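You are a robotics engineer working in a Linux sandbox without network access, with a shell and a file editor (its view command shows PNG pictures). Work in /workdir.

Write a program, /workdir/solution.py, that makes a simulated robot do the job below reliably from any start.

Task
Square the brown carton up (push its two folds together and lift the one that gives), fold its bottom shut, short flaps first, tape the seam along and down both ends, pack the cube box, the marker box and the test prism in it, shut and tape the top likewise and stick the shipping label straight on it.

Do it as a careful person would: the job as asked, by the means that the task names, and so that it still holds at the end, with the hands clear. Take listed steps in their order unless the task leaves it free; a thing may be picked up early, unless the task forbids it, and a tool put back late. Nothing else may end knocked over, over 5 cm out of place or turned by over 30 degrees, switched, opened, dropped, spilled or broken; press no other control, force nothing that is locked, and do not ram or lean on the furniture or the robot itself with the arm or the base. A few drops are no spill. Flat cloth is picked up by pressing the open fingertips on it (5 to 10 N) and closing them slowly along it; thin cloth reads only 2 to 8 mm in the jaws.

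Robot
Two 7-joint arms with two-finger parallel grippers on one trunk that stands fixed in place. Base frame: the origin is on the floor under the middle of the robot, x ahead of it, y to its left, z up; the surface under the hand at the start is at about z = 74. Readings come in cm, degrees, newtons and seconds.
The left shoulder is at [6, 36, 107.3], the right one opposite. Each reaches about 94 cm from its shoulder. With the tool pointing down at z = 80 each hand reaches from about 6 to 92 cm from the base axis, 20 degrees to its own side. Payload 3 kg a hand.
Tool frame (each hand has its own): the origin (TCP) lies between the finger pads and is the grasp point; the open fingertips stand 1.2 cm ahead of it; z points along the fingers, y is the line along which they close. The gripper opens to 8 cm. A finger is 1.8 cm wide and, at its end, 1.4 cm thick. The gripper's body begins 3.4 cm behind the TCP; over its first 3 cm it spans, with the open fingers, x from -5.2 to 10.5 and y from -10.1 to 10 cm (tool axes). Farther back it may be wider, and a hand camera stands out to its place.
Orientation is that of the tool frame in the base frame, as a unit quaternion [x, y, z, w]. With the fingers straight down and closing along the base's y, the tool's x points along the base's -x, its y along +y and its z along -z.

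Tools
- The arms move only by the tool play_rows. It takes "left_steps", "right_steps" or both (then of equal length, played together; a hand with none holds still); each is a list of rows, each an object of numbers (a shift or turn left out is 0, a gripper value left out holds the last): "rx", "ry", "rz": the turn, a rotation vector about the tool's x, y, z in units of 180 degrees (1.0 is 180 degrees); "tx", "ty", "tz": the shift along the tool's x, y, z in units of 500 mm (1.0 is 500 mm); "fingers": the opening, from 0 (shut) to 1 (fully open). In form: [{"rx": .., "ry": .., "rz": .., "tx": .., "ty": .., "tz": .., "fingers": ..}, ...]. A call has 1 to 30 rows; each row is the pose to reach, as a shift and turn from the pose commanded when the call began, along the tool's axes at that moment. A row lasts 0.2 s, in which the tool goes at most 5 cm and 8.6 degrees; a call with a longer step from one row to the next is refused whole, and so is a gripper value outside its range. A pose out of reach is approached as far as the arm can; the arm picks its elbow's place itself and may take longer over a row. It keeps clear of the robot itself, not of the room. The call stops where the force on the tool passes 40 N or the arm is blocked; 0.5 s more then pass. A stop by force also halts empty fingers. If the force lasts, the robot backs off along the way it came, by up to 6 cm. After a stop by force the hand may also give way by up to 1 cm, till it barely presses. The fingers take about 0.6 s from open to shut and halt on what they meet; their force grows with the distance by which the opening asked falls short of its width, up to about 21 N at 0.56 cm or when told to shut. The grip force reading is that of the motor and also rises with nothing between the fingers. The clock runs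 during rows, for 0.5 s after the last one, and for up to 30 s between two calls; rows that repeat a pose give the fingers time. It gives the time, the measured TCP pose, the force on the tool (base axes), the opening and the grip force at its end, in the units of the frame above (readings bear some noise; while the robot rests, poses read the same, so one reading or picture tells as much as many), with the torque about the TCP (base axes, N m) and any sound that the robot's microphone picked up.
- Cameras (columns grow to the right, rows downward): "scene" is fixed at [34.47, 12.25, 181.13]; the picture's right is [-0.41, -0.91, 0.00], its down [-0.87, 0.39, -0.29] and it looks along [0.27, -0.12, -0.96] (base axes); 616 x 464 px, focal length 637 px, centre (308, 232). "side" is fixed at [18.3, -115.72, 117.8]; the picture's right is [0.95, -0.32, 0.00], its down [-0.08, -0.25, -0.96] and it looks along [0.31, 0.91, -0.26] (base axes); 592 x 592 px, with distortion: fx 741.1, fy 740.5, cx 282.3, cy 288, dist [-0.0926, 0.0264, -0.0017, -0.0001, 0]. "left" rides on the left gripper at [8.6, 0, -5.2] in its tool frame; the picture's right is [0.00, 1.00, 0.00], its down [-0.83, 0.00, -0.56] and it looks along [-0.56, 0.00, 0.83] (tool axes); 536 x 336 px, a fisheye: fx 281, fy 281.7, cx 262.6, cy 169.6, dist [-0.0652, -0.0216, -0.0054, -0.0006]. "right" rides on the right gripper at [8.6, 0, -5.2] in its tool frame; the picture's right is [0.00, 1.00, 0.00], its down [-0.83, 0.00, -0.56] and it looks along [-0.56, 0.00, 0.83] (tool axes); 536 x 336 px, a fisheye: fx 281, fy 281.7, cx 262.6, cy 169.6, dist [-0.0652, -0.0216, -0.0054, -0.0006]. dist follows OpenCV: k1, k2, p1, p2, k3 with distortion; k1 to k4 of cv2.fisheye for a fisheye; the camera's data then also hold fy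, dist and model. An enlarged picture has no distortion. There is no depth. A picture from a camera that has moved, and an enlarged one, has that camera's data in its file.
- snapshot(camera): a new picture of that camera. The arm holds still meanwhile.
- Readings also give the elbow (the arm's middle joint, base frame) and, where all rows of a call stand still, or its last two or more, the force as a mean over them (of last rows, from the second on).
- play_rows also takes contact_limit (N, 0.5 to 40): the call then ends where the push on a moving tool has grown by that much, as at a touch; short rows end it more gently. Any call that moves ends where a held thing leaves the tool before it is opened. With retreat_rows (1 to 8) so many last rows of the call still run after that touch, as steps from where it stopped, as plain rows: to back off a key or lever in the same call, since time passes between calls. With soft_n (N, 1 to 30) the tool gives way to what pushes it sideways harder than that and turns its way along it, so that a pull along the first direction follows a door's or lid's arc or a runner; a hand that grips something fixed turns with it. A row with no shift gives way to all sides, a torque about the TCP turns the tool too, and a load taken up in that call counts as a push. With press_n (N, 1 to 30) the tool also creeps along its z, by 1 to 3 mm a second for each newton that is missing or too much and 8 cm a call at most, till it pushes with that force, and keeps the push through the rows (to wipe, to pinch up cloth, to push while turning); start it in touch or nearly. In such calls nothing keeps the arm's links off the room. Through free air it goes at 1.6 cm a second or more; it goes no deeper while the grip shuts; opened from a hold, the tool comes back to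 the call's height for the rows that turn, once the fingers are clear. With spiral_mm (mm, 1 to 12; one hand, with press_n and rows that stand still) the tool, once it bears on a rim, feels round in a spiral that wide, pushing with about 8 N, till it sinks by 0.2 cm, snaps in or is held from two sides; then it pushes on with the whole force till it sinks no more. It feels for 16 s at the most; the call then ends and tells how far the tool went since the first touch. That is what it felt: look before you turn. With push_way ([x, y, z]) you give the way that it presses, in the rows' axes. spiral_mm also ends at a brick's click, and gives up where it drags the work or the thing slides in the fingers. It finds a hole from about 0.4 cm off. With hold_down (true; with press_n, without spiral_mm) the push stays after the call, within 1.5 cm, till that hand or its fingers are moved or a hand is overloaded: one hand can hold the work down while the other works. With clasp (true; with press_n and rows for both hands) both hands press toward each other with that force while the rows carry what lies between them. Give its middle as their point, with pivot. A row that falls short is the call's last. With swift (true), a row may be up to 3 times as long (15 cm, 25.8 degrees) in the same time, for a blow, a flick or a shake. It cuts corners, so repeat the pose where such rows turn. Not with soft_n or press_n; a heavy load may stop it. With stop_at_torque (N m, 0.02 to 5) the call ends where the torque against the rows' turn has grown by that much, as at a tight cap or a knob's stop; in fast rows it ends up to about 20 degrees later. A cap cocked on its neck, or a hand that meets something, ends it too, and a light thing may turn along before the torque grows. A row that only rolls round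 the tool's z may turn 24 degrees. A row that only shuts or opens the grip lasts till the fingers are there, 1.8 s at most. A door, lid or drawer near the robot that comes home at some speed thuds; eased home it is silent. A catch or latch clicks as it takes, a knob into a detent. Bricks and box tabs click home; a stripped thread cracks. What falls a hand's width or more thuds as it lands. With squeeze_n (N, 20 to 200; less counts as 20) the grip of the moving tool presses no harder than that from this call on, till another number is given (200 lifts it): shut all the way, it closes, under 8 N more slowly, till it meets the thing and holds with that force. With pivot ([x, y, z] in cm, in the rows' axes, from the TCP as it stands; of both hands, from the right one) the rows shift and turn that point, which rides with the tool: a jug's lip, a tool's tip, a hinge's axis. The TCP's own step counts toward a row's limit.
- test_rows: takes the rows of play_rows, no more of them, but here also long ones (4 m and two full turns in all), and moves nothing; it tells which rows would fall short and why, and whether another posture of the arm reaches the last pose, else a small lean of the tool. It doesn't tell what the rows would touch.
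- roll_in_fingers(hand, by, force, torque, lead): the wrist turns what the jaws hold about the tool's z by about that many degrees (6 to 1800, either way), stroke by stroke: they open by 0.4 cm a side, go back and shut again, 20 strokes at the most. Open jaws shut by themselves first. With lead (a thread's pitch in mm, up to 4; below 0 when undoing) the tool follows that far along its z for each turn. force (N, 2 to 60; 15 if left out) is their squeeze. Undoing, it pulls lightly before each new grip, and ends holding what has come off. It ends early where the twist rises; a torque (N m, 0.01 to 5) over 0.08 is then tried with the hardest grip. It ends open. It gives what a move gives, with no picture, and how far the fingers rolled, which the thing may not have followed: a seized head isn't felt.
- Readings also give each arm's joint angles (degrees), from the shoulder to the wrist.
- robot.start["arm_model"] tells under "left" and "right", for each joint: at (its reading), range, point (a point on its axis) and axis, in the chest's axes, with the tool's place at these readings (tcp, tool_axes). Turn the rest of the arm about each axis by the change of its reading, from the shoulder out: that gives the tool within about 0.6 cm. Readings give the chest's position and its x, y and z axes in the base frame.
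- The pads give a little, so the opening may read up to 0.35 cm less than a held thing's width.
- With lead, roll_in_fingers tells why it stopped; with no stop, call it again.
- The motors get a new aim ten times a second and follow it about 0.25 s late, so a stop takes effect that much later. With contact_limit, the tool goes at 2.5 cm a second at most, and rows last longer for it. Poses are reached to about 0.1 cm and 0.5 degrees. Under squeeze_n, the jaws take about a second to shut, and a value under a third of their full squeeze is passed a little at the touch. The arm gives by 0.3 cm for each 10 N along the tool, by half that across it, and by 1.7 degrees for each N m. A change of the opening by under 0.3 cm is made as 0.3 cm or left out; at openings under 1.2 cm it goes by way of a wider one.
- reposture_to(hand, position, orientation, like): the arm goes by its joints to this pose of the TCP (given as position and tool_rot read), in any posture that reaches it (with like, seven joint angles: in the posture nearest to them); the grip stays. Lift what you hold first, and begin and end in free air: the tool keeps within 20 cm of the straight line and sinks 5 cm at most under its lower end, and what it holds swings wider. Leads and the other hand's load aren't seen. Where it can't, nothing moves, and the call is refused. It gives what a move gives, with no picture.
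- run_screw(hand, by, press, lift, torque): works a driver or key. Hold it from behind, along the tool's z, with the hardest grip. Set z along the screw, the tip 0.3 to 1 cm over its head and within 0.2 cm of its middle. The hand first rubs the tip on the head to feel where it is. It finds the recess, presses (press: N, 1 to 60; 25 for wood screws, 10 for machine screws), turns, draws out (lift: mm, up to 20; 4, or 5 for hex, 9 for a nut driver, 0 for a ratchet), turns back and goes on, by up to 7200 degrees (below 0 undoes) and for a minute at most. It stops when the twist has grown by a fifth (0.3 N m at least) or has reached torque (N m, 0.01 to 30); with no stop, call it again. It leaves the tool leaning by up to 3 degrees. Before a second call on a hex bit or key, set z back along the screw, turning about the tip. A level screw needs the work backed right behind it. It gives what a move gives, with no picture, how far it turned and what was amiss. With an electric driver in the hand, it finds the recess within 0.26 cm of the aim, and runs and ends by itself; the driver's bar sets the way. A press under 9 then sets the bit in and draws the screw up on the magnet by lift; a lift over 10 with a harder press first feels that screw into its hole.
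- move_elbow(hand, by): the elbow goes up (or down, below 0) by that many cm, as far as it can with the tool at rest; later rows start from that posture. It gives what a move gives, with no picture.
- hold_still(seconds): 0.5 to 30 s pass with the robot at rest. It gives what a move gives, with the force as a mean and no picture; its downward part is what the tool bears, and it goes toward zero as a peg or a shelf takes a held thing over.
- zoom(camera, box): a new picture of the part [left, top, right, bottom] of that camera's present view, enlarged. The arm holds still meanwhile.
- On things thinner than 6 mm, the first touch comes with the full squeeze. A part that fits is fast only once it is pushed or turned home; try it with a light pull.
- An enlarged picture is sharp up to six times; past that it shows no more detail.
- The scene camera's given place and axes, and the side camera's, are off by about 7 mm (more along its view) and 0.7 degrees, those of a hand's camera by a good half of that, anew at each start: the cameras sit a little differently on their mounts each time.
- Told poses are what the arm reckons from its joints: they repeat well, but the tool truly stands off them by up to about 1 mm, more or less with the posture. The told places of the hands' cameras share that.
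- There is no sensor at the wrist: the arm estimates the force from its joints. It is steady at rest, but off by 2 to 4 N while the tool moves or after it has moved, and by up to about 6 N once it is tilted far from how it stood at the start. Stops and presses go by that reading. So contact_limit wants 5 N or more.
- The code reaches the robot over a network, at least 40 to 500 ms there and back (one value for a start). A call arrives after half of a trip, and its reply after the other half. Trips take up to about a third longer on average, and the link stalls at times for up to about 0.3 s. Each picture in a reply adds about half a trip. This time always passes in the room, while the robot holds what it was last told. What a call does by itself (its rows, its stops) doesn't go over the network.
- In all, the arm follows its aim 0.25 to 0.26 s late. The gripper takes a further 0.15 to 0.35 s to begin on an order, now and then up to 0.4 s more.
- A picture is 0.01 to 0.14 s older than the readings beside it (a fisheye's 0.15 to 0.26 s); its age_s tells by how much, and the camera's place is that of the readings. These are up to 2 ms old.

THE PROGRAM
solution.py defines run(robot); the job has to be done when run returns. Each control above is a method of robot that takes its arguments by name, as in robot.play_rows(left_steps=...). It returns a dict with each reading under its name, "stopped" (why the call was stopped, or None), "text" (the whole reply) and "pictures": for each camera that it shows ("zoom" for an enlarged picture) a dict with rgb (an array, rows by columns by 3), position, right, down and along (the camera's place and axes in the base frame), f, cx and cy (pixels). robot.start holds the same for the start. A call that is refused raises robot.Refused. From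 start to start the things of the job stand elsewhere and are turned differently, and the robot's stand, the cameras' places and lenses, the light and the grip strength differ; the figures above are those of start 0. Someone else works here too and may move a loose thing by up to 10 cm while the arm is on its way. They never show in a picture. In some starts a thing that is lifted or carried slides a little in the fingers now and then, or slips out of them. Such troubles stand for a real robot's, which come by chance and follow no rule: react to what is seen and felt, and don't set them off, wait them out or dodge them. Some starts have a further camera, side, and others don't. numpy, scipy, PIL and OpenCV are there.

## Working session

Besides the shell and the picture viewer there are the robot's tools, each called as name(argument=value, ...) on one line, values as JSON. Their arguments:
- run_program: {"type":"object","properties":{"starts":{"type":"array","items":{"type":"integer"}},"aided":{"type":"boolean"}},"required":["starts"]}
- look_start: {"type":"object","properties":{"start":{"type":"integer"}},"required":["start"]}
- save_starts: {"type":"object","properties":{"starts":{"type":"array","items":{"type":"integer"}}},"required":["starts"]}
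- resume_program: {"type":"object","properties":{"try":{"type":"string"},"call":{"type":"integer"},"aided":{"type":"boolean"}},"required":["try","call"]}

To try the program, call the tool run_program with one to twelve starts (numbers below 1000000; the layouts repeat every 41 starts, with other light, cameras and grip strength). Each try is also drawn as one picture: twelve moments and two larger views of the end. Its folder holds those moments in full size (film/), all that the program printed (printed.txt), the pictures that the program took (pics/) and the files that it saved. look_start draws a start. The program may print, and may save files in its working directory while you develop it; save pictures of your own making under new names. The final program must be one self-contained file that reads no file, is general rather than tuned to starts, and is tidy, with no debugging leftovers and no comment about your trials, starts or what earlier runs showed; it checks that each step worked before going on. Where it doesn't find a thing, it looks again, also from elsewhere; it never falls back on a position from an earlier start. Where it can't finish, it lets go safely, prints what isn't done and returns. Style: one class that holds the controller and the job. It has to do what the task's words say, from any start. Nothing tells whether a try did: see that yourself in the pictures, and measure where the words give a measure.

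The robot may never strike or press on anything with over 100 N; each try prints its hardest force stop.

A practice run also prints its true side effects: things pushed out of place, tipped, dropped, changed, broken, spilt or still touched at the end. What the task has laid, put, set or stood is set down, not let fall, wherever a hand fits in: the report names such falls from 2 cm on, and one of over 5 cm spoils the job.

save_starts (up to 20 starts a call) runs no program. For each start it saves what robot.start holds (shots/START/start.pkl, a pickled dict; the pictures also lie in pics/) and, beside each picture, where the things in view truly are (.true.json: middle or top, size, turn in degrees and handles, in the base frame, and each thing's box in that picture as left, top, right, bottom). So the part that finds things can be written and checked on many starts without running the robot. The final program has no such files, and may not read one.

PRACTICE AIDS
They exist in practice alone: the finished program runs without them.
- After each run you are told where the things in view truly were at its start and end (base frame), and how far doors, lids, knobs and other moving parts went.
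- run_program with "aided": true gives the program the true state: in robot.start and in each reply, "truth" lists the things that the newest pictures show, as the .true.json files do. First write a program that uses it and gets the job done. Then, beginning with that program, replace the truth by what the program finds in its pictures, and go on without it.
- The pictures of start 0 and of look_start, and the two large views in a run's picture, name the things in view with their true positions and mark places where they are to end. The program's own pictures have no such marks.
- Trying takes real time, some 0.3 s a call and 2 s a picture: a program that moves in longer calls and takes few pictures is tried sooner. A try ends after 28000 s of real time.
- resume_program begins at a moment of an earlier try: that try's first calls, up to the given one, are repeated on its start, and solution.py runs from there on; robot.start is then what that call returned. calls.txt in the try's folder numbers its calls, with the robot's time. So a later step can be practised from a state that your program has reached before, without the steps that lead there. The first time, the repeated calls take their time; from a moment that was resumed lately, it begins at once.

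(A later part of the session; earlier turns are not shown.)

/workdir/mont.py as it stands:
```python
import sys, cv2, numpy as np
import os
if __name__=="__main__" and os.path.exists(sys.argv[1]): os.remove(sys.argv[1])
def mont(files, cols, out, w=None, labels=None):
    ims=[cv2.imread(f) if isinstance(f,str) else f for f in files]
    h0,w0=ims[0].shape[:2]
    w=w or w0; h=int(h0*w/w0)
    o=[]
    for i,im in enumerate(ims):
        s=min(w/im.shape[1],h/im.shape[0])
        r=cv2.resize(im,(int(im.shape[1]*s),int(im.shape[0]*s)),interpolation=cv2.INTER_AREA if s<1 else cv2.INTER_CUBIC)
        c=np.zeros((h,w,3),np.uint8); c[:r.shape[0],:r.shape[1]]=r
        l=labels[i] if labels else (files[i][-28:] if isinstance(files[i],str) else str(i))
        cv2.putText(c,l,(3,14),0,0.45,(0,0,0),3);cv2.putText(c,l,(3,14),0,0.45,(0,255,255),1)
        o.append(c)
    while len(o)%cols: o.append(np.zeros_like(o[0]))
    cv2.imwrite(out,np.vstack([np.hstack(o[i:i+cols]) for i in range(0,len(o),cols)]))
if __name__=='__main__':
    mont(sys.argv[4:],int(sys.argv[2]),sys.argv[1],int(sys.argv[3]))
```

```bash
cd /workdir; cat src/c_robot.py
```

```text
def other(hand):
    return HANDS[hand == "left"]


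class CartonJob:
    """The controller of both arms, and the job."""

    def __init__(self, robot):
        self.robot, self.now = robot, robot.start
        origin, axes = np.array(self.now["chest position"]), np.array(self.now["chest axes"])
        self.arm = {hand: arm_model(self.now["arm_model"][hand], origin, axes) for hand in HANDS}
        self.aim = {hand: self.pose(hand) for hand in HANDS}
        self.camera = {hand: self.camera_of(hand, self.now["pictures"][hand]) for hand in HANDS}
        self.columns = [block(arm.point[0] - 15 * Z, np.eye(3), (16, 16, 44)) for arm in self.arm.values()]
        self.columns.append(block(origin - 20 * X, np.eye(3), (12, 12, 200)))
        self.things = {}
        self.near_edge, self.right_end, self.left_end = 20.0, -90.0, 70.0
        self.gun = self.gun_home = self.carton = self.label = self.leaflet = self.station = self.lying_place = None
        self.items = {}
        self.held = dict.fromkeys(HANDS)
        self.lower, self.gun_grip = OPEN, GUN_GRIP

    # ------------------------------------------------------------ readings and plain moves

    def call(self, control, **arguments):
        reply = getattr(self.robot, control)(**arguments)
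        if "left_position" in reply:
            self.now = reply
        return reply

    def pose(self, hand):
        return vec(*self.now[hand + "_position"]), Rotation.from_quat(self.now[hand + "_tool_rot"]).as_matrix()

    def joints(self, hand):
        return vec(*self.now[hand + "_joint angles"])

    def force(self, hand):
        return vec(*self.now.get(hand + "_mean force", self.now[hand + "_force"]))

    def opening(self, hand):
        return self.now[hand + "_grip_width"]

    def wait(self, seconds):
        self.call("hold_still", seconds=seconds)

    def try_move(self, step=3.5, swing=7.5, rest=2, options=None, **paths):
        """Take the hands through poses, each with an opening or not; gives the reason if they stopped."""
        count = max(len(path) for path in paths.values())
        paths = {hand: [self.aim[hand], *path] + [path[-1]] * (count - len(path)) for hand, path in paths.items()}
        rows = {hand: path[1:] + path[-1:] * rest for hand, path in in_steps(paths, step, swing).items()}
        while any(rows.values()):
            size = min(next((i for i, row in enumerate(path[:30]) if angle_between(self.aim[hand][1], row[1]) > 160),
                            min(len(path), 30)) for hand, path in rows.items())
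            steps = {hand + "_steps": [self.row(hand, *row) for row in path[:size]] for hand, path in rows.items()}
            reply = self.call("play_rows", **steps, **(options or {}))
            trouble = reply["stopped"] or ("a pose is out of reach" if "out of reach" in reply["text"] else None)
            if trouble:
                self.aim.update({hand: self.pose(hand) for hand in rows})
                brushed = re.search(r"row (\d+) \((\w+) hand\): the held thing left", trouble)
                if not brushed or self.held[brushed[2]]:
                    return trouble
                size = int(brushed[1])
            else:
                self.aim.update({hand: path[size - 1][:2] for hand, path in rows.items()})
            rows = {hand: path[size:] for hand, path in rows.items()}
        return None

    def move(self, **arguments):
        trouble = self.try_move(**arguments)
        if trouble:
            raise Stopped(f"a move was stopped ({trouble})")

    def attempt(self, action, *arguments, **named):
        """Do an action; if it is stopped, take the hands clear. Tells whether it ran to its end."""
        try:
            action(*arguments, **named)
        except Stopped:
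            self.back_off()
            return False
        return True

    def back_off(self):
        """Draw the empty hands back along their fingers, and up."""
        paths = {}
        for hand in HANDS:
            position, axes = self.aim[hand]
            if self.held[hand] is None and position[2] < TABLE + 30:
                if self.opening(hand) < 2:
                    self.try_move(**{hand: [(position, axes, 2.5)]})
                back = position - 3 * axes[:, 2]
                paths[hand] = [(back, axes), (back + Z * max(TABLE + 30 - back[2], 0), axes)]
        if paths:
            self.try_move(step=1.5, **paths)

    def row(self, hand, position, axes, opening=None):
        start, start_axes = self.aim[hand]
        shift = start_axes.T @ (position - start) / 50
        twist = Rotation.from_matrix(start_axes.T @ axes).as_rotvec() / np.pi
        row = dict(zip(("tx", "ty", "tz", "rx", "ry", "rz"), map(float, (*shift, *twist))))
        return row if opening is None else {**row, "fingers": float(opening) / 8}

    def grip(self, **openings):
        self.move(**{hand: [(*self.aim[hand], opening)] for hand, opening in openings.items()})

    def withdraw(self, step=2.5, **shifts):
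        self.move(step=step, rest=0, **{hand: [shifted(self.aim[hand], by)] for hand, by in shifts.items()})

    # ------------------------------------------------------------ choosing postures and getting there

    def boxes(self, *without):
        return [box for name, boxes in self.things.items() if name not in without for box in boxes]

    def room_gap(self, hand, q, count=None, past_other=False):
        """Least gap to the room of the first `count` spheres of the arm, for each posture."""
        arm = self.arm[hand]
        balls, radius = arm_balls(arm, q)[..., :count, :], arm.radius[:count]
        gap = np.minimum(self.left_end + 8 - balls[..., 1], balls[..., 2] - TABLE)
        for box in self.boxes():
            gap = np.minimum(gap, distance_to(balls, box))
        for i, column in enumerate(self.columns):
            first = 7 if i == HANDS.index(hand) else 0
            gap[..., first:] = np.minimum(gap[..., first:], distance_to(balls[..., first:, :], column))
        gap = np.minimum((gap - radius).min(-1), (arm.limits[3, 1] - 8 - q[..., 3]) / 2)
        if count is None:
            own = ball_gap(balls[..., LINK_BALLS + 2:, :], radius[LINK_BALLS + 2:], balls[..., :8, :], radius[:8])
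            gap = np.minimum(gap, 2 + own.min((-1, -2)))
        if past_other:
            second = self.arm[other(hand)]
            fixed = arm_balls(second, self.joints(other(hand)))
            gap = np.minimum(gap, ball_gap(balls, radius, fixed, second.radius).min((-1, -2)) - 1.5)
        return gap

    def ways(self, hand, poses, start=None):
        """The best joint traces along the poses, and their costs."""
        arm, now = self.arm[hand], self.joints(hand)
        q = postures(arm, poses[0], now) if start is None else start[None]
        if not len(q):
            return np.tile(now, (len(poses), 1, 1)), vec(1e4)
        trace, short = follow(arm, q, poses)
        margin = np.minimum(trace - arm.limits[:, 0], arm.limits[:, 1] - trace).min((0, 2))
        speed = np.abs(np.diff(trace, axis=0, prepend=trace[:1])).max((0, 2))
        gap = self.room_gap(hand, trace, LINK_BALLS).min(0)
        cost = (np.maximum(4 - gap, 0) ** 2 + np.maximum(4 - margin / 5, 0) ** 2 + np.maximum(speed / 5 - 3, 0) ** 2
                + 100 * np.maximum(short - 0.3, 0) + np.abs(q - now) @ (1, 1, 1, 0.5, 0.6, 0.5, 0.3) / 150)
        best = np.argsort(cost)[:20]
        return trace[:, best], cost[best]

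    def plan(self, keep=(), **paths):
        """The cost of the best postures from which the hands can follow the paths, and those postures.

        Hands named in `keep` begin in the posture that they have.
        """
        count = max(len(path) for path in paths.values())
        poses = in_steps({hand: list(path) + [path[-1]] * (count - len(path)) for hand, path in paths.items()}, 4.5, 9)
        found = {hand: self.ways(hand, path, self.joints(hand) if hand in keep else None) for hand, path in poses.items()}
        if len(found) == 1:
            (hand, (trace, cost)), = found.items()
            return cost[0], {hand: trace[:, 0]}
        (left, left_cost), (right, right_cost) = found["left"], found["right"]
        some = np.linspace(0, len(left) - 1, min(len(left), 40)).astype(int)
        gap = ball_gap(arm_balls(self.arm["left"], left[some])[:, :, None], self.arm["left"].radius,
                       arm_balls(self.arm["right"], right[some])[:, None], self.arm["right"].radius)
        gap[..., LINK_BALLS:, LINK_BALLS:] = 99
        cost = left_cost[:, None] + right_cost + np.maximum(5 - gap.min((0, 3, 4)), 0) ** 2
        i, j = np.unravel_index(cost.argmin(), cost.shape)
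        return cost[i, j], {"left": left[:, i], "right": right[:, j]}

    def prepare(self, *choices, keep=()):
        """Bring the hands to the start of the best of these sets of paths; gives its number."""
        plans = [self.plan(keep, **paths) for paths in choices]
        best = int(np.argmin([cost for cost, _ in plans]))
        cost, traces = plans[best]
        if cost > 60:
            raise RuntimeError("the arms have no posture for the next move")
        goals = {hand: trace[0] for hand, trace in traces.items() if hand not in keep}
        if len(traces) == 1:
            (hand, trace), = traces.items()
            if self.room_gap(hand, trace, past_other=True).min() < min(3, self.room_gap(hand, trace).min()):
                self.retire(other(hand))
        self.travel(**goals)
        for hand in goals:
            self.aim[hand] = self.pose(hand)
        return best

    def route(self, hand, goal, seed=0):
        """Postures by way of which the arm gets to the goal clear of everything, or None."""
        arm, start, random = self.arm[hand], self.joints(hand), np.random.default_rng(seed)
        ends = self.room_gap(hand, np.array([start, goal]), past_other=True)
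        if ends[1] < min(0.5, self.room_gap(hand, goal[None])[0]):
            return None
        knots = np.linspace(start, goal, 4)[None]
        for scatter in (0, 25, 15, 40, 15, 8)[seed > 0:]:
            knots = np.repeat(knots, 100 if scatter else 1, 0)
            knots[1:, 1:3] += scatter * (random.normal(size=(len(knots) - 1, 2, 7)) * 0.6
                                         + random.normal(size=(len(knots) - 1, 1, 7)) * 0.8) * vec(1, 0.7, 1, 0.7, 1, 1, 1)
            knots[:, 1:3] = np.clip(knots[:, 1:3], arm.limits[:, 0] + 5, arm.limits[:, 1] - 5)
            q = np.concatenate([np.linspace(knots[:, i], knots[:, i + 1], 9, axis=1) for i in range(3)], 1)
            way = np.cumsum(np.abs(np.diff(q, axis=1, prepend=q[:, :1])).max(2), 1)
            wanted = np.minimum(3.5, np.minimum(ends[0] + way / 20, ends[1] + (way[:, -1:] - way) / 20))
            lack = np.maximum(wanted - self.room_gap(hand, q, past_other=True), 0).max(1)
            lack[0] += seed > 0 and scatter == 25
            best = np.argmin(lack * 100 + way[:, -1])
            knots = knots[best:best + 1]
            if lack[best] < 0.5:
                return knots[0] if scatter else knots[0, ::3]
        return knots[0] if lack[best] < 2 else None

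    def travel(self, **goals):
        """Bring the arms into these postures, one after the other; an arm that is in the way makes room first."""
        for order in (list(goals), list(goals)[::-1]):
            if all(self.go_round(hand, goals[hand]) for hand in order):
                return
        for order in (list(goals), list(goals)[::-1]):
            self.retire(other(order[0]))
            if all(self.go_round(hand, goals[hand]) for hand in order):
                return
        raise RuntimeError("an arm finds no clear way")

    def go_round(self, hand, goal):
        """Take the arm to the posture by a clear route, if it has one that the robot accepts."""
        for seed in range(5):
            knots = self.route(hand, goal, seed)
            if knots is None:
                return False
            try:
                for a, b in zip(knots, knots[1:]):
                    self.swing(hand, a, b)
            except self.robot.Refused:
                continue
            return True
        return False

    def swing(self, hand, a, b):
        """Go by the joints from posture a to b, in legs that keep near a straight line."""
        arm = self.arm[hand]
        points = [tool_pose(arm, q)[0] for q in (a, (a + b) / 2, b)]
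        bow = np.linalg.norm(points[1] - (points[0] + points[2]) / 2)
        if bow > 6 or points[1][2] < min(points[0][2], points[2][2]) - 2 or np.abs(b - a)[:6].max() > 80:
            self.swing(hand, a, (a + b) / 2)
            self.swing(hand, (a + b) / 2, b)
        elif np.abs(b - self.joints(hand)).max() > 0.7:
            position, axes = tool_pose(arm, b)
            reply = self.call("reposture_to", hand=hand, position=position.tolist(), like=b.tolist(),
                              orientation=Rotation.from_matrix(axes).as_quat().tolist())
            self.aim[hand] = self.pose(hand)
            if reply["stopped"]:
                raise Stopped(f"an arm was stopped on its way ({reply['stopped']})")

    def lookout(self, hand, target):
        """A pose, out of the other hand's way, whose camera looks at the target."""
        side = unit(vec(-16, 26 if hand == "left" else -26, 0))
        return vec(*target[:2], TABLE + 41) + side * 27, frame(leaning(side, 8), x=side)

    def lookout_posture(self, hand, target):
        arm = self.arm[hand]
        q = postures(arm, self.lookout(hand, target), arm.zero)
        cost = np.abs(q - arm.zero) @ (1, 1, 1, 0.5, 1, 0.5, 0.3) + 20 * np.maximum(4 - self.room_gap(hand, q), 0) ** 2
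        return q[cost.argmin()]

    def retire(self, hand):
        if not self.go_round(hand, self.lookout_posture(hand, self.station.at)):
            raise RuntimeError(f"the {hand} arm finds no way back")

    def carry(self, hand, name=None, balls=()):
        """Note what the hand holds, with spheres (place in the tool frame, radius) that cover it."""
        arm = self.arm[hand]
        self.held[hand] = name
        for i, (at, radius) in enumerate((list(balls) + HAND_BALLS[-8:])[:8]):
            arm.ball[i - 8], arm.radius[i - 8] = arm.tcp + arm.tool @ at, radius
        self.things.pop(name, None)
```

```bash
cd /workdir; cat src/g_tape.py; cat src/y_run.py; cat aid.py; cat vt.py
```

```text
    # ------------------------------------------------------------ the tape gun

    @staticmethod
    def at_gun(gun):
        """The tool's pose when it holds the gun that lies at that place."""
        return gun.at + GUN_LEVEL * Z + gun.axes @ GUN_GRIP[0], gun.axes @ GUN_GRIP[1]

    def look_at_gun(self):
        """Find the lying gun from above it."""
        above = self.at_gun(self.gun)
        self.prepare({"right": [shifted(above, 22 * Z), shifted(above, 10 * Z), above]})
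        self.wait(0.5)
        gun = self.find_gun([self.picture("right")]) or self.find_gun(self.lookout_views(self.gun.at))
        if gun is None:
            raise RuntimeError("the tape gun is not to be seen")
        self.note_gun(gun)
        return gun

    def grasp_gun(self, then):
        """Take the lying gun by its handle; of the lists of moves that then(gun) offers, gives the one that suits best."""
        for _ in range(3):
            gun = self.look_at_gun()
            grasp, choices = self.at_gun(gun), then(gun)
            down = [(*shifted(grasp, 12 * Z), 5.5), (*grasp, 5.5)]
            best = self.prepare(*(joined({"right": down}, *moves) for moves in choices))
            if not self.try_move(step=2, right=down):
                self.grip(right=0)
                if abs(self.opening("right") - 2.15) < 0.4:
                    self.gun_grip = GUN_GRIP
                    return choices[best]
            self.grip(right=5.5)
            self.withdraw(right=10 * Z)
        raise RuntimeError("the tape gun could not be taken")

    def release_gun(self, gun):
        self.grip(right=5.5)
        self.carry("right")
        self.note_gun(gun)
        self.withdraw(right=12 * Z)

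    def slide_gun(self, goal):
        slide, = self.grasp_gun(lambda _: [[{"right": [self.at_gun(goal)]}]])
        self.move(step=2, swing=4, **slide)
        self.release_gun(goal)

    def raising(self, gun, spot, by, delay):
        """The tool's poses that stand the lying gun on its nose, which slides on the table to the spot and bears it meanwhile."""
        nose = vec(ROLLER[0] + 1.1, ROLLER[1], -GUN_LEVEL)
        start, poses = gun.at + gun.axes @ (*nose[:2], 0), []
        for share in np.linspace(0, 1, 17):
            pitch = share ** delay
            axes = turn(Z, gun.yaw + by * share) @ turn(Y, 90 * pitch)
            at = start + (vec(*spot, TABLE) - start) * share + Z * (0.1 * (share > 0) + 3 * max(0, pitch - 0.6))
            poses.append((at + axes @ (self.gun_grip[0] - nose), axes @ self.gun_grip[1]))
        return poses + [shifted(poses[-1], 18 * Z)]

    def take_gun(self):
        """Take the gun up, nose down; gives the poses by which it went."""
        def then(gun):
            by = (self.carton.yaw - 90 - gun.yaw) % 360
            ways = [self.raising(gun, (gun.at[0] + ahead, y), turn_by, delay)
                    for ahead, y in ((12, -47), (18, self.right_end + 12)) for turn_by, delay in ((by - 360, 2), (by - 360, 1), (by, 1))]
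            return [[{"right": way}, *self.taping_parts().values()] for way in ways if hand_gap(way, self.boxes("tape gun")) > 1]

        way = self.grasp_gun(then)[0]["right"]
        self.move(step=2, swing=5, right=way)
        self.carry("right", "tape gun", gun_balls(self.gun_grip))
        return way

    def lay_gun_down(self, way):
        self.move(step=2.5, swing=5, right=way[-1:])
        self.move(step=1.5, right=way[-2:-1])
        self.move(step=2, swing=5, right=way[-2::-1])
        self.release_gun(self.gun)

    def roller_at(self, along, height, tilt):
        """The tool's pose with the roller that far along the seam and over the top; tilt leans the handle forward."""
        way = -self.carton.u
        x, y = -Z * cos(tilt) - way * sin(tilt), Z * sin(tilt) - way * cos(tilt)
        axes = np.column_stack([x, y, np.cross(x, y)])
        roller = self.hinge() + way * along + Z * (CARD + height)
        return roller + axes @ (self.gun_grip[0] - ROLLER), axes @ self.gun_grip[1]

    def straddle(self, along, height, opening):
        """The left fingertips over both long flaps, that far along the seam."""
        way = -self.carton.u
        return self.hinge() + way * along + Z * (CARD + height + TIP), frame(leaning(way, 5), x=way), opening

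    def taping_parts(self, sink=0.0):
        """The moves of a pass of tape, by name; `sink` is how much lower than reckoned the roller meets the top."""
        r = ROLLER_RADIUS
        wall = LENGTH / 2 + CARD + r

        def gun(*points):
            return {"right": [self.roller_at(along, height - sink, tilt) for along, height, tilt in points]}

        def hold(*points):
            return {"left": [self.straddle(*point) for point in points]}

        def aside(height, out):
            u, v = self.carton.u, self.carton.v
            axes = turn(v, -45) @ frame(leaning(v, 36), x=v)
            corner = axes @ (0.9, 1.4 * np.sign(-axes[2, 1]), TIP)
            return self.hinge() - 8 * u + v * (7 + out) + Z * (CARD + height) - corner, axes, 0

        return {
            "above": {**hold((9.3, 10, 7.5)), **gun((-wall - 5, 6, 0))},
            "close": hold((9.3, 5, 7.5), (9.3, 2, 7.5), (9.3, 0.3, 5)),
            "hold": hold((9.3, -0.8, 5)),
            "lower": gun((-wall - 3, -3, -30), (-wall - 1.2, -5.8, -47)),
            "first end": gun((-wall + 0.7, -5.8, -47), (-wall + 0.7, -0.5, -47), (-wall + 0.7, r + 0.6, -47)),
            "over": gun((-wall + 1, r + 0.7, -3), (-10.6, r + 0.7, -3)),
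            "touch": gun((-10.6, r - 1.2, -3)),
            "first half": gun((-10.6, r - 0.35, -3), (0.5, r - 0.35, -3)),
            "change": {"left": [self.straddle(10.5, 3, 5), shifted(self.straddle(15, 5, 0), 10 * self.carton.v), aside(4, 4), aside(1, 0)]},
            "steady": {"left": [aside(-0.75, 0)]},
            "second half": gun((10.8, r - 0.35, -3)),
            "round": gun((11, r + 0.3, 0), (wall, r + 0.3, 25), (wall + 0.5, r - 0.3, 65), (wall + 0.4, -0.8, 65)),
            "second end": gun((wall - 0.7, -1, 65), (wall - 0.7, -7.5, 65)),
            "cut": gun((wall - 0.7, -7.5, 38), (wall + 3, -7.5, 38)),
            "leave": {"left": [aside(4, 3), aside(12, 6)], **gun((wall + 4, -3, 35), (wall + 4, 6, 15))},
        }

    def lay_tape(self):
        """One pass: up the first end, along the seam and down the other end, where the blade cuts the tape."""
        parts = self.taping_parts()
        for name, step in (("above", 2), ("close", 0.8), ("hold", 0.4), ("lower", 1.5), ("first end", 0.5), ("over", 0.6)):
            self.move(step=step, swing=4, **parts[name])
        self.try_move(step=0.12, rest=0, options={"contact_limit": 7}, **parts["touch"])
        sink = self.roller_at(-10.6, ROLLER_RADIUS - 0.2, -3)[0][2] - self.pose("right")[0][2]
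        print("sink", sink)
        parts = self.taping_parts(sink)
        for name, step in (("first half", 0.6), ("change", 2), ("steady", 0.4), ("second half", 0.6), ("round", 0.8),
                           ("second end", 0.5), ("cut", 0.5), ("leave", 1.5)):
            self.move(step=step, swing=4, **parts[name])

    def face_gun_arm(self):
        """Turn the seam across the right arm's reach, which is the only way that the arm can follow it."""
        for _ in range(3):
            yaw = heading(self.carton.at - self.arm["right"].point[1]) - 96
            if abs(yaw - self.carton.yaw) < 4:
                return
            self.attempt(self.swivel, yaw)
            self.look_at_upright(self.lower, (50, 88, 50, 88))

    def tape(self):
        way = self.take_gun()
        self.lay_tape()
        self.lay_gun_down(way)
        self.note_carton(self.carton, upright_shape(90, self.lower, SHUT))
        self.look_at_upright(self.lower, SHUT)

    # ------------------------------------------------------------ the job

    def steps(self):
        return [("survey", self.survey), ("room", self.make_room), ("square", self.square_up), ("stand", lambda: self.stand_up(OPEN)),
                ("splay", self.splay), ("short", self.fold_short_flaps), ("long", self.fold_long_flaps),
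                ("swivel", self.face_gun_arm), ("tape", self.tape), ("turn", self.turn_over), ("splay2", self.splay)]

    def run(self):
        for name, step in self.steps():
            step()


def run(robot):
    CartonJob(robot).run()


# ================================================================ development wrapper
import pickle, base64, traceback, time as _time
np.set_printoptions(precision=1, suppress=True, linewidth=200)


class Aid(CartonJob):
    def setup(self):
        self.T, self.ncall, self.saved, self.stage = {}, getattr(self, "ncall", 0), [], ""

    def call(self, control, **a):
        try:
            r = CartonJob.call(self, control, **a)
        except self.robot.Refused as e:
            self.say("REFUSED %s %s %s: %s" % (control, a.get("hand"), np.round(a.get("like", 0)), str(e)[:200]), LOUDPLAN); raise
        self.ncall += 1
        for t in r.get("truth") or []:
            self.T[t["name"].replace("brown carton ", "")] = dict(t, n=self.ncall)
        skip = ("stops so far", "stopped in", "time", "left_", "right_", "chest", "left joints", "right joints")
        extra = [l for l in r["text"].split("\n") if not l.startswith(skip)]
        if control in ("play_rows", "reposture_to", "hold_still"):
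            line = "%d %s t%.0f " % (self.ncall, control[:4], r["time"]) + " ".join(
                "%s%s F%s g%.2f q%s" % (h[0], self.pose(h)[0], self.force(h), self.opening(h), self.joints(h).round().astype(int)) for h in HANDS)
            LOG.write(line + (" !%s %s" % (r["stopped"], extra) if r["stopped"] or extra else "") + "\n"); LOG.flush()
            if r["stopped"] or [e for e in extra if "heard" not in e]:
                self.say("! %d %s %s" % (self.ncall, r["stopped"], " ".join(extra)[:160]))
        return r

    def say(self, text, loud=True):
        LOG.write("## " + text + "\n"); LOG.flush()
        if loud: print(text)

    def develop(self, hand, picture):
        view = CartonJob.develop(self, hand, picture)
        self.saved.append((self.ncall, self.stage, hand, picture, {k: v for k, v in self.now.items() if k not in ("pictures", "truth")},
                           {k: t for k, t in self.T.items() if t["n"] == self.ncall}))
        return view

    def plan(self, keep=(), **paths):
        cost, traces = CartonJob.plan(self, keep, **paths)
        self.costs = getattr(self, "costs", []) + [cost]
        self.say("plan %s %.1f %s" % (list(paths), cost, [t[0].round().astype(int) for t in traces.values()]), False)
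        return cost, traces

    def prepare(self, *choices, keep=()):
        self.costs = []
        try:
            return CartonJob.prepare(self, *choices, keep=keep)
        finally:
            if min(self.costs) > 12: self.say("costs %s" % np.minimum(self.costs, 999).round().astype(int), LOUDPLAN)

    def true_carton(self):
        T = {k: t for k, t in self.T.items() if t["n"] > self.ncall - 3}
        o = ""
        if "brown carton" in T: t = T["brown carton"]; o += "C%s y%.0f t%d " % (t["centre"], t["yaw"], t["tilt"])
        if "inside" in T: o += "I%s " % T["inside"]["top"]
        o += "w%s " % [T[k + " wall"]["now"] for k in ("left", "right") if k + " wall" in T][:1]
        for e in ("bottom", "top"):
            o += e[0] + ",".join("%.0f" % T[k]["now"] if k in T else "-" for k in (s + " " + e + " flap" for s in ("front", "right", "back", "left"))) + " "
        return o

    def look_at_carton(self, *a, **k):
        try:
            c = CartonJob.look_at_carton(self, *a, **k)
        except RuntimeError:
            self.say("LOST " + self.true_carton()); raise
        self.say("saw %s y%.1f o%.1f f%s s%.2f | %s" % (c.at[:2], c.yaw, c.opening, c.flaps.round(), c.score, self.true_carton()), LOUD)
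        return c

    def survey(self):
        CartonJob.survey(self)
        o = "tab %.0f %.0f %.0f leaf %s cam %s %s" % (self.near_edge, self.left_end, self.right_end, self.leaflet and self.leaflet.at[:2],
                                                      self.camera["left"].error, self.camera["right"].error)
        for f, n, dy, per in [(self.carton, "brown carton", 0, 360), (self.gun, "red tape gun", 0, 360), (self.label, "shipping label", -90, 360)] + [
                (self.items.get(n), n, 90 * (n == "test prism"), 180) for n in ITEMS]:
            t = self.T.get(n)
            o += " %s:" % n[-6:] + ("NONE" if f is None else "-" if t is None else "%s%.0f" % (
                f.at[:2] - np.ravel(t.get("handles", t["centre"]))[:2], wrap(f.yaw - t["yaw"] - dy, per)))
        self.say(o, LOUD)

    def state(self):
        return {k: v for k, v in vars(self).items() if k not in ("robot", "now", "saved", "T")}

    def run(self):
        steps = self.steps(); names = [n for n, _ in steps]
        try:
            for name, step in steps[names.index(FIRST) if FIRST else 0:names.index(LAST) + 1 if LAST else None]:
                self.stage = name; t0 = _time.process_time()
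                step()
                pickle.dump(self.state(), open("state_%s.pkl" % name, "wb"))
                self.say("== %s call %d t %.0f cpu %.0f" % (name, self.ncall, self.now["time"], _time.process_time() - t0), LOUD)
        except Exception as e:
            self.say("FAILED in %s call %d: %s" % (self.stage, self.ncall, traceback.format_exc()[-420:] if not isinstance(e, RuntimeError) else e))
            LOG.write(traceback.format_exc()); LOG.flush()
            pickle.dump(self.state(), open("state_failed.pkl", "wb"))
        pickle.dump(self.saved, open("views.pkl", "wb"))


def run(robot):
    global LOG
    LOG = open("log.txt", "w")
    if STATE:
        job = Aid.__new__(Aid); vars(job).update(pickle.loads(base64.b64decode(STATE))); job.robot, job.now = robot, robot.start
    else:
        job = Aid(robot)
    job.setup()
    job.run()
"""offline harness for survey pictures"""
import pickle,glob,time,numpy as np,cv2
from mont import mont
np.set_printoptions(precision=2,suppress=True,linewidth=170)
src=''.join(open(f).read() for f in sorted(glob.glob('/workdir/src/*.py')))
exec(compile(src,'job','exec'),globals())
class R0:
    def __init__(s,n): s.start=pickle.load(open(f'/workdir/shots/{n%41 if n%41<40 else 0}/start.pkl','rb'))
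def survey(n):
    d=pickle.load(open(f'/workdir/runs/038_start{n}/survey.pkl','rb')); j=CartonJob(R0(n)); V=[]
    for h,p,T,r in d: j.now=r; V.append(j.develop(h,p))
    return j,V,d[-1][2]
def show(view,solids=None,mask=None):
    im=view.rgb[:,:,::-1].copy(); im[view.hidden>.5]//=2
    if mask is not None: cv2.drawContours(im,cv2.findContours(np.uint8(mask),cv2.RETR_LIST,cv2.CHAIN_APPROX_NONE)[0],-1,(255,0,255),1)
    if solids is not None:
        for p in outline(view,solids)[1]: cv2.circle(im,np.int32(p+.5).tolist(),0,(0,255,0),-1)
    return im
def load(run,stage,left=None,right=None):
    S=pickle.load(open(glob.glob(f'/workdir/runs/{run}*')[0]+f'/state_{stage}.pkl','rb')); j=CartonJob.__new__(CartonJob); vars(j).update(S)
    j.now={}; J=CartonJob(R0(0)); j.columns=J.columns; j.arm=J.arm
    for h,q in (('left',left),('right',right)):
        setq(j,h,j.arm[h].zero if q is None else q)
    return j
def setq(j,h,q):
    q=np.array(q,float); p,R=tool_pose(j.arm[h],q); j.now[h+'_joint angles']=q; j.now[h+'_position']=p; j.now[h+'_tool_rot']=Rotation.from_matrix(R).as_quat(); j.now[h+'_grip_width']=4; j.aim[h]=(p,R)
def why(j,tr):
    o=''
    for h,t in tr.items():
        arm=j.arm[h]; m=np.minimum(t-arm.limits[:,0],arm.limits[:,1]-t); g=j.room_gap(h,t,LINK_BALLS)
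        o+=f"{h[0]}{t[0].round().astype(int).tolist()} margin {m.min():.0f}(j{m.min(0).argmin()+1}) gap {g.min():.1f}@{g.argmin()} sp {np.abs(np.diff(t,axis=0)).max():.0f} | "
    if len(tr)==2:
        G=ball_gap(arm_balls(j.arm['left'],tr['left']),j.arm['left'].radius,arm_balls(j.arm['right'],tr['right']),j.arm['right'].radius); G[:,17:,17:]=99
        i=np.unravel_index(G.argmin(),G.shape); o+=f'mutual {G.min():.1f} at {[int(a) for a in i]} of {len(G)}'
    return o
```

```bash
cd /workdir; cat src/e_square.py; cat src/f_fold.py
```

```text
    # ------------------------------------------------------------ making room

    def footprint_gap(self, spot, low, high, boxes):
        """Least gap between a rectangle about a place on the table and the boxes."""
        grid = np.stack(np.meshgrid(np.linspace(low[0], high[0], 14), np.linspace(low[1], high[1], 10), [1.0]), -1)
        points = spot.at + grid.reshape(-1, 3) @ spot.axes.T
        return min(distance_to(points, box).min() for box in boxes)

    def choose_stations(self):
        """Where the carton is folded, taped and packed, and where it lies to be stood up: in easy reach, clear of all else."""
        boxes = self.boxes("carton")

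        def working_cost(spot):
            x, y, _ = spot.at
            crowd = 16.5 - min(distance_to(spot.at + Z, box) for box in boxes)
            home = 16 - min(distance_to(spot.at + Z, box) for box in gun_boxes(self.gun_home))
            behind = 23 - (self.leaflet.at - spot.at) @ self.leaflet.u if self.leaflet else 0
            return (max(crowd, 0) ** 2 + max(home, 0) ** 2 + max(behind, 0) ** 2 / 4 + max(self.near_edge + 14 - x, 0) ** 2 / 4
                    + (x - 54) ** 2 / 60 + ((x - 54) / 7) ** 4 + (y + 13) ** 2 / 30)

        def lying_cost(spot):
            crowd = 19.5 - min(distance_to(spot + Z, box) for box in boxes)
            return max(crowd, 0) ** 2 + (spot[0] - 56) ** 2 / 40 + (spot[1] + 15) ** 2 / 60

        rows = self.near_edge + np.arange(12.5, 34, 1.5)
        self.station = min((place(x, y, STATION_YAW) for x in rows - 2 for y in range(-19, -4, 2)), key=working_cost)
        x, y, _ = min((vec(x, y, TABLE) for x in rows for y in range(-28, -9, 2)), key=lying_cost)
        self.lying_place = place(x, y, np.interp(x, (48, 66), (-5, -30)))

    def squaring_cost(self, flat, boxes):
        """How much the things about it are in the way of squaring the carton up at that place."""
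        hands = [self.backstop(flat, 3), shifted(self.backstop(flat, 25), -1.5 * flat.u),
                 shifted(self.cradle(flat, 2), 2.7 * flat.u), self.cradle(flat, 25)]
        wall = flat.at + np.array([(-11.5 - h, v, h) for h in (3, 7.5) for v in np.linspace(-13, 13, 9)]) @ flat.axes.T
        gaps = (hand_gap(hands, boxes) - 1.2, self.footprint_gap(flat, (-11, -13.2), (27, 13.2), boxes) - 0.5,
                min(distance_to(wall, box).min() for box in boxes) - 1)
        overhang = self.near_edge - 3 - min((flat.at + flat.axes @ (u, -13, 0))[0] for u in (-11, 27))
        return sum(min(gap, 0) ** 2 for gap in gaps) + max(overhang, 0) ** 2 / 10 + max(abs(flat.yaw + 82) - 24, 0) / 5

    def best_flat_place(self, boxes):
        """The place for the flat carton that costs least, with the way to it, and that cost."""
        now = self.carton
        middle = now.at + 8 * now.u

        def between(goal, share):
            yaw = now.yaw + (goal.yaw - now.yaw) * share
            return place(*(middle + (goal.at + 8 * goal.u - middle) * share - 8 * turn(Z, yaw)[:, 0])[:2], yaw)

        def cost(goal):
            return (self.squaring_cost(goal, boxes) + 0.15 + np.linalg.norm(goal.at + 8 * goal.u - middle) / 60
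                    + abs(goal.yaw - now.yaw) / 200)

        goals = [place(x, y, yaw) for x in self.near_edge + np.arange(12, 32, 3) for y in range(-22, 1, 3) for yaw in range(-100, -55, 10)]
        ranked = sorted(((cost(goal), i) for i, goal in enumerate(goals)))[:25]
        options = [(self.squaring_cost(now, boxes), [])]
        for value, i in ranked:
            way = [between(goals[i], share) for share in np.linspace(0, 1, 7)[1:]]
            swept = min(self.footprint_gap(spot, (-11, -13.2), (27, 13.2), boxes) for spot in way)
            options.append((value + max(-swept, 0) ** 2, way))
        return min(options, key=lambda option: option[0])

    def make_room(self):
        """Slide the tape gun aside, and the flat carton to a free place if the work needs that."""
        self.gun_home = self.gun
        self.slide_gun(place(np.clip(self.gun.at[0], self.near_edge + 8, 62), self.right_end + 9, 0))
        self.choose_stations()
        self.look_at_lying(2)
        for _ in range(3):
            way = self.best_flat_place(self.boxes("carton"))[1]
            if not way:
                return
            self.attempt(self.drag_flat, way)
            self.look_at_lying(2)
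            if self.squaring_cost(self.carton, self.boxes("carton")) < 0.8:
                return

    def drag_flat(self, way):
        """Press both hands on the flat carton and take it along the way."""
        def hands(flat, height, cameras):
            return {hand: (flat.at + flat.u * along + Z * (height + TIP), frame(-Z, x=flat.axes @ camera), 4)
                    for hand, along, camera in zip(HANDS, (-5, 21), cameras)}

        def paths(cameras):
            steps = [hands(self.carton, 12, cameras), *(hands(flat, 0.3, cameras) for flat in [self.carton, *way])]
            return {hand: [step[hand] for step in steps] for hand in HANDS}

        styles = sorted([(-Y, -Y), (-X, -Y), (-Y, X), (-X, X)],
                        key=lambda cameras: -min(1.0, hand_gap(sum(paths(cameras).values(), []), self.boxes("carton"))))
        cameras = styles[0]
        self.prepare(paths(cameras))
        self.move(**{hand: [pose] for hand, pose in hands(self.carton, 2, cameras).items()})
        self.move(step=0.5, **{hand: path[1:2] for hand, path in paths(cameras).items()})
        self.move(step=1.2, swing=4, **{hand: path[2:] for hand, path in paths(cameras).items()})
        self.withdraw(left=10 * Z, right=10 * Z)
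        self.note_carton(way[-1], lying_shape(2))

    # ------------------------------------------------------------ squaring up

    @staticmethod
    def backstop(flat, lean):
        """The left fingertips on the table against the fold that stays down."""
        axes = frame(leaning(-flat.u, lean), x=-flat.u)
        return flat.at - flat.u * LENGTH / 2 + Z * (0.25 + 1.8 * sin(lean)) + axes @ (0.9, 0, -TIP), axes, 5

    @staticmethod
    def cradle(flat, opening):
        """The outer right finger at the fold that lifts; from half way up, the inner one bears on the top wall."""
        axes = frame(leaning(flat.u, np.interp(opening, (45, 75), (22, 6.2))), y=-flat.u)
        push = np.interp(opening, (14, 45, 80, 95), (1.5, 0.15, 0.15, 0))
        press = np.interp(opening, (62, 78, 86, 105), (0, 0.6, 0.6, 0.15))
        tip = flat.at + flat.u * (LENGTH / 2 + WIDTH * cos(opening) - push) + Z * (0.1 + WIDTH * sin(opening) - press)
        return tip + axes @ (0, 2, -TIP), axes, 4

    def square_up(self):
        """Open the carton, and take it past square for long enough that it stays square."""
        for _ in range(5):
            if self.carton.opening > 84:
                return
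            self.attempt(self.open_walls)
            self.note_carton(self.carton, lying_shape(90) + lying_shape(60))
            self.look_at_lying(88, 55, 20)
        if self.carton.opening < 78:
            raise RuntimeError("the carton does not stay square")

    def open_walls(self):
        flat = self.carton
        start = 2 if flat.opening < 5 else flat.opening
        first = np.linspace(start, 88, 28)
        beside = shifted(self.cradle(flat, start), flat.u * np.interp(start, (14, 45), (2.7, 1.4)) + Z * 0.6 * (start > 62))
        right = [shifted(beside, 12 * Z), shifted(beside, 2 * Z), beside] + [self.cradle(flat, a) for a in (start, *first)]
        past = [self.cradle(flat, a) for a in np.linspace(88, 133, 16)]
        stop = [shifted(self.backstop(flat, np.interp(a, (14, 50), (3, 25))), -flat.u * np.interp(a, (78, 88), (0, 0.5)))
                for a in (start, *first)]
        outside = shifted(stop[0], -0.6 * flat.u)
        left = [shifted(outside, 12 * Z - 3 * flat.u), shifted(outside, 2 * Z - 0.5 * flat.u), outside] + stop
        away = [shifted(stop[-1], Z - flat.u), shifted(stop[-1], 5 * Z - 3 * flat.u),
                (stop[-1][0] + 22 * Z - 13 * flat.u, self.backstop(flat, 10)[1])]
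        self.prepare({"left": left + away, "right": right + right[-1:] * 3 + past})
        self.move(left=left[:2], right=right[:2])
        self.move(step=0.6, left=left[2:3], right=right[2:3])
        self.move(step=0.4, left=left[3:4], right=right[3:4])
        self.move(step=1, left=left[4:], right=right[4:])
        self.move(step=2, left=away)
        self.move(step=1, right=past)
        self.wait(30)
        self.move(step=1, right=[shifted(self.cradle(flat, a), Z * np.interp(a, (92, 110), (0.55, 0))) for a in np.linspace(133, 88, 14)])
        self.withdraw(right=7 * Z + flat.u)

    # ------------------------------------------------------------ moving the carton between both hands

    @staticmethod
    def clasp_paths(start, goal, roll, tilts):
        """Both hands' poses to take the carton to the goal between the pads of their outer fingers.

        They press the end walls under the upper edge; to roll the carton toward its y, at the corner toward its -y.
        """
        middle = np.vstack(start.shape[::3]).mean(0)
        hull = np.vstack(start.shape) - middle
        top = np.vstack(start.shape[::3])[:, 2].max() - middle[2]
        lean, spot = (24, vec(0, 1.4 - WIDTH / 2, top - 1.5)) if roll else (17, vec(0, 0, top - 1.6))
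        paths = {}
        for hand, out, tilt, camera in zip(HANDS, (-X, X), tilts, (1, -1)):
            tool = turn(X, tilt) @ frame(leaning(out, lean), x=camera * Y)
            pad = tool @ (0, 4 * np.sign(tool[:, 1] @ out), TIP)

            def pose(share, lift, off):
                axes = turn(Z, start.yaw + wrap(goal.yaw - start.yaw) * share) @ turn(X, -roll * share)
                at = (start.at + start.axes @ middle) * (1 - share) ** 2 + goal.at * share * (2 - share)
                at[2] = TABLE - (hull @ axes.T)[:, 2].min() + lift
                return at + axes @ (spot + out * (LENGTH / 2 + CARD + off) - pad), axes @ tool, 8

            paths[hand] = [shifted(pose(0, 0, 2), 7 * Z), pose(0, 0, 1.5), pose(0, 0, 0.7), pose(0, 0, -SQUEEZE), pose(0, 1, -SQUEEZE),
                           *(pose(share, 1, -SQUEEZE) for share in np.linspace(0, 1, 13)[1:]),
                           pose(1, 0, -SQUEEZE), pose(1, 0, 1.2), shifted(pose(1, 0, 2), 7 * Z)]
        return paths

    def clasp(self, goals, shape_then, roll, tilts):
        """Take the carton to whichever of the goals suits the arms best."""
        start = self.carton
        choices = [(goal, self.clasp_paths(start, goal, roll, pair)) for goal in goals for pair in tilts]
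        goal, paths = choices[self.prepare(*(paths for _, paths in choices))]
        self.move(step=2, **stretch(paths, 0, 3))
        before = self.force("left") - self.force("right")
        self.move(step=0.3, rest=3, **stretch(paths, 3, 4))
        if (self.force("left") - self.force("right") - before) @ start.u > -6:
            raise Stopped("the hands did not meet the carton")
        self.move(step=1.2, swing=4, **stretch(paths, 4, -3))
        self.move(step=0.3, **stretch(paths, -3, -2))
        self.move(step=0.6, rest=0, **stretch(paths, -2, -1))
        self.note_carton(place(*goal.at[:2], goal.yaw), shape_then)
        self.move(step=2.5, rest=0, **stretch(paths, -1, None))

    def standing_paths(self, far):
        """Ways for a hand that pinches the upper flap at the end toward -y to stand the carton on its other end."""
        lying, goal, half = self.carton, self.station, WIDTH / 2 + CARD
        middle = lying.at + Z * half + lying.u * WIDTH / 2 * cos(lying.opening)
        pinch = vec(WIDTH / 2 * cos(lying.opening), -11.3, half - CARD / 2)
        hull = cuboid((-11.4, -WALL / 2 - FLAP, -half), (11.4, hinge_height(far) - WALL / 2, half))

        def path(dip, camera):
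            def pose(share, lift):
                axes = turn(Z, lying.yaw + wrap(goal.yaw - lying.yaw) * share ** 2) @ turn(X, -90 * min(1, share * 1.2))
                at = middle + (goal.at - middle) * share ** 2
                at[2] = TABLE - (hull @ axes.T)[:, 2].min() + lift
                return at + axes @ pinch, axes @ turn(X, -dip * max(0, 1 - share * 3)) @ frame(Y, x=camera)

            grasp = pose(0, 0)
            before = shifted(grasp, -5 * grasp[1][:, 2])
            return [shifted(before, 4 * Z), before, grasp,
                    *(pose(share, 1.5 * min(1, share * 4)) for share in np.linspace(0, 1, 13)[1:]), pose(1, 0)]

        return [{"right": path(dip, camera)} for dip in (10, 22) for camera in (-X, X)]

    def pinch_and_stand(self, far):
        choices = self.standing_paths(far)
        poses = choices[self.prepare(*choices)]["right"]
        self.move(step=2, right=[(*pose, 4.5) for pose in poses[:3]])
        self.grip(right=0)
        if self.opening("right") > 0.05:
            self.move(step=1.5, swing=4, right=poses[3:-1])
            self.move(step=0.4, right=poses[-1:])
            self.note_carton(self.station, upright_shape(90, far, OPEN))
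        self.grip(right=3)
        self.withdraw(right=-7 * self.aim["right"][1][:, 2])

    def stand_up(self, far):
        """Stand the lying carton at the station, on its end toward +y, whose flaps are as given."""
        for _ in range(5):
            if min(self.plan(**paths)[0] for paths in self.standing_paths(far)) > 5 and abs(self.carton.yaw - self.lying_place.yaw) > 8:
                self.attempt(self.clasp, [self.lying_place], self.carton.shape, 0, ((0, 0), (0, 25), (-20, 25)))
            else:
                self.attempt(self.pinch_and_stand, far)
                if self.seen(self.look_at_upright, far, OPEN):
                    self.lower = far
                    return
            self.look_at_lying(90, far=far)
        raise RuntimeError("the carton could not be stood up")

    def turn_over(self):
        """Lay the carton on its side, taped end away from the right hand, and stand it on that end."""
        for _ in range(3):
            x, y, _ = self.station.at
            goals = [place(min(x, max(58, self.near_edge + 13)), min(y, -14), yaw) for yaw in (-35, -50, -68)]
            self.attempt(self.clasp, goals, lying_shape(90, SHUT), 90, ((25, 78),))
            if self.seen(self.look_at_lying, 90, far=SHUT):
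                return self.stand_up(SHUT)
            self.look_at_upright(OPEN, SHUT)
        raise RuntimeError("the carton could not be turned over")
    # ------------------------------------------------------------ folding flaps

    def hinge(self):
        """The middle between the folds of the upper long flaps."""
        return self.carton.at + Z * hinge_height(self.lower)

    def at_long_flaps(self, path, leans):
        """Bring a hand to each long flap, with the leans that suit the arms best; gives their paths."""
        choices = [{"left": path(2, left), "right": path(0, right)} for left, right in leans]
        return choices[self.prepare(*choices)]

    def splay(self):
        """Bend both long flaps outward, so that the hands can get at the short ones and into the carton."""
        carton, hinge = self.carton, self.hinge()

        def path(flap, leans):
            side = carton.v * (flap - 1)

            def pose(angle, reach=6.5, inset=0.0):
                lean = np.interp(angle, (10, 60), leans)
                axes = frame(leaning(side, lean), x=side)
                inset += (FLAP - reach) * sin(max(lean - angle, 0))
                tip = hinge + side * (WIDTH / 2 + reach * sin(angle) - inset) + Z * reach * cos(angle)
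                return tip - axes @ (0.9, 0, TIP), axes, 0

            start = pose(0, inset=0.7)
            return [shifted(start, -7 * start[1][:, 2]), start, *(pose(a) for a in np.linspace(0, 90, 13)),
                    *(pose(a, 6.5 + (90 - a) / 25) for a in np.linspace(80, 20, 6)), shifted(pose(20), 8 * Z)]

        paths = self.at_long_flaps(path, (((0, 0), (20, 0)), ((0, -15), (20, 0))))
        self.move(step=1.5, **stretch(paths, 0, 2))
        self.move(step=1, **stretch(paths, 2, 15))
        self.move(step=1.5, **stretch(paths, 15, None))
        self.note_carton(carton, upright_shape(90, self.lower, (-50, 0, -50, 0)))
        self.look_at_upright(self.lower, (-47, 0, -47, 0))

    def fold_short_flap(self, end, upright=True):
        """Take the flap at that end (1 or -1) down by its edge; then pinch it toward its wall, so that it stays level."""
        carton = self.carton
        inward, axes = -end * carton.u, frame(-Z, x=-carton.v)
        hinge = self.hinge() - CARD * Z - inward * LENGTH / 2 + carton.v * 2

        def pose(angle, reach, offset, opening=0.0, press=0.15):
            way, face = inward * sin(angle) + Z * cos(angle), Z * sin(angle) - inward * cos(angle)
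            return hinge + way * reach + face * CARD + inward * (offset - opening / 2) + Z * (TIP - press), axes, opening

        def by_edge(angle):
            if angle > 90:
                return pose(angle, SHORT_FLAP - 2, 1.4)
            return pose(angle, SHORT_FLAP, -0.6, press=np.interp(angle, (25, 60), (0.35, 0.15)))

        def by_face(angle):
            if angle < 90:
                return pose(angle, 5.8, -1.4, 6.5)
            return pose(angle, 4.4, 0, np.interp(angle, (132, 150), (6.5, 2.8)))

        above = [shifted(by_edge(0), 7 * Z), shifted(by_edge(0), 1.5 * Z)]
        first = [by_edge(a) for a in (*range(0, 121, 6), *range(110, 50, -10))] + [shifted(by_edge(60), 1.5 * Z)]
        second = [by_face(a) for a in (*range(50, 131, 5), *range(132, 151, 3))]
        back = second[-8::-2] + [shifted(second[0], 10 * Z)]
        if upright:
            self.prepare({"right": above + first + second + back})
            self.move(step=2, right=above)
            self.move(step=0.4, right=first[:1])
            self.move(step=0.9, right=first[1:] + [shifted(first[-1], Z)])
        else:
            self.prepare({"right": back[::-1] + back})
        self.move(step=2, right=[shifted(second[0], 3 * Z)])
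        self.move(step=0.9, right=second)
        self.wait(8)
        self.grip(right=6.5)
        self.move(step=1.5, right=back)

    def fold_short_flaps(self):
        self.fold_short_flap(1)
        self.look_at_upright(self.lower, (-45, 88, -45, 0))
        self.fold_short_flap(-1)
        self.look_at_upright(self.lower, (-45, 88, -45, 88))

    def fold_long_flaps(self):
        """Sweep both long flaps in at once, each hand at a flap's edge."""
        carton, hinge = self.carton, self.hinge()

        def path(flap, leans):
            side, splayed = carton.v * (flap - 1), carton.flaps[flap]

            def pose(angle, off=0.0):
                axes = frame(leaning(side, np.interp(angle, (-45, -10, 0, 20, 45), (leans[0], 0, 0, 0.65 * leans[1], leans[1]))), x=side)
                way, face = Z * cos(angle) - side * sin(angle), side * cos(angle) + Z * sin(angle)
                root = hinge + side * (WIDTH / 2 + off) + face * CARD - way * np.interp(angle, (-47, -20), (0, 0.15))
                if angle <= 0:
                    return root + way * FLAP + axes @ (0.9, 0, 1.5 - TIP), axes, 0
                edge = 0.9 * np.clip(axes[:, 0] @ face * 8, -1, 1)
                return root + way * np.interp(angle, (20, 60), (6.5, 4.7)) + axes @ (edge, 0, -TIP), axes, 0

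            angles = np.linspace(splayed, 0, 10).tolist() + list(range(5, 86, 5))
            return [shifted(pose(splayed, 1.5), 8 * Z), pose(splayed, 1.5), *map(pose, angles),
                    *map(pose, (60, 45, 30)), shifted(pose(30), 8 * Z + 5 * side)]

        paths = self.at_long_flaps(path, (((0, 30), (0, 35)), ((0, 15), (0, 45)), ((-10, 5), (0, 50))))
        self.move(step=2, **stretch(paths, 0, 2))
        self.move(step=1, **stretch(paths, 2, -4))
        self.wait(10)
        self.move(step=1.5, **stretch(paths, -4, None))
        self.look_at_upright(self.lower, (50, 88, 50, 88))

    def swivel(self, yaw):
        """Turn the standing carton on the spot, between the open fingers of both hands at its end walls."""
        carton, hinge = self.carton, self.hinge()

        def path(end):
            def pose(turned, off):
                out = end * turn(Z, turned)[:, 0]
                axes = frame(leaning(out, 22), x=out)
                return hinge - 2 * Z + out * (LENGTH / 2 + CARD + off) - axes @ (-0.9, 0, TIP), axes, 8

            return [shifted(pose(carton.yaw, 4), 9 * Z), pose(carton.yaw, 1.5), *(pose(a, -0.15) for a in np.linspace(carton.yaw, yaw, 9)),
                    pose(yaw, 1.5), shifted(pose(yaw, 4), 9 * Z)]

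        paths = {"left": path(-1), "right": path(1)}
        self.prepare(paths)
        self.move(step=2, **stretch(paths, 0, 2))
        self.move(step=0.6, **stretch(paths, 2, -1))
        self.note_carton(place(*carton.at[:2], yaw), carton.shape)
        self.move(step=2, **stretch(paths, -1, None))
```

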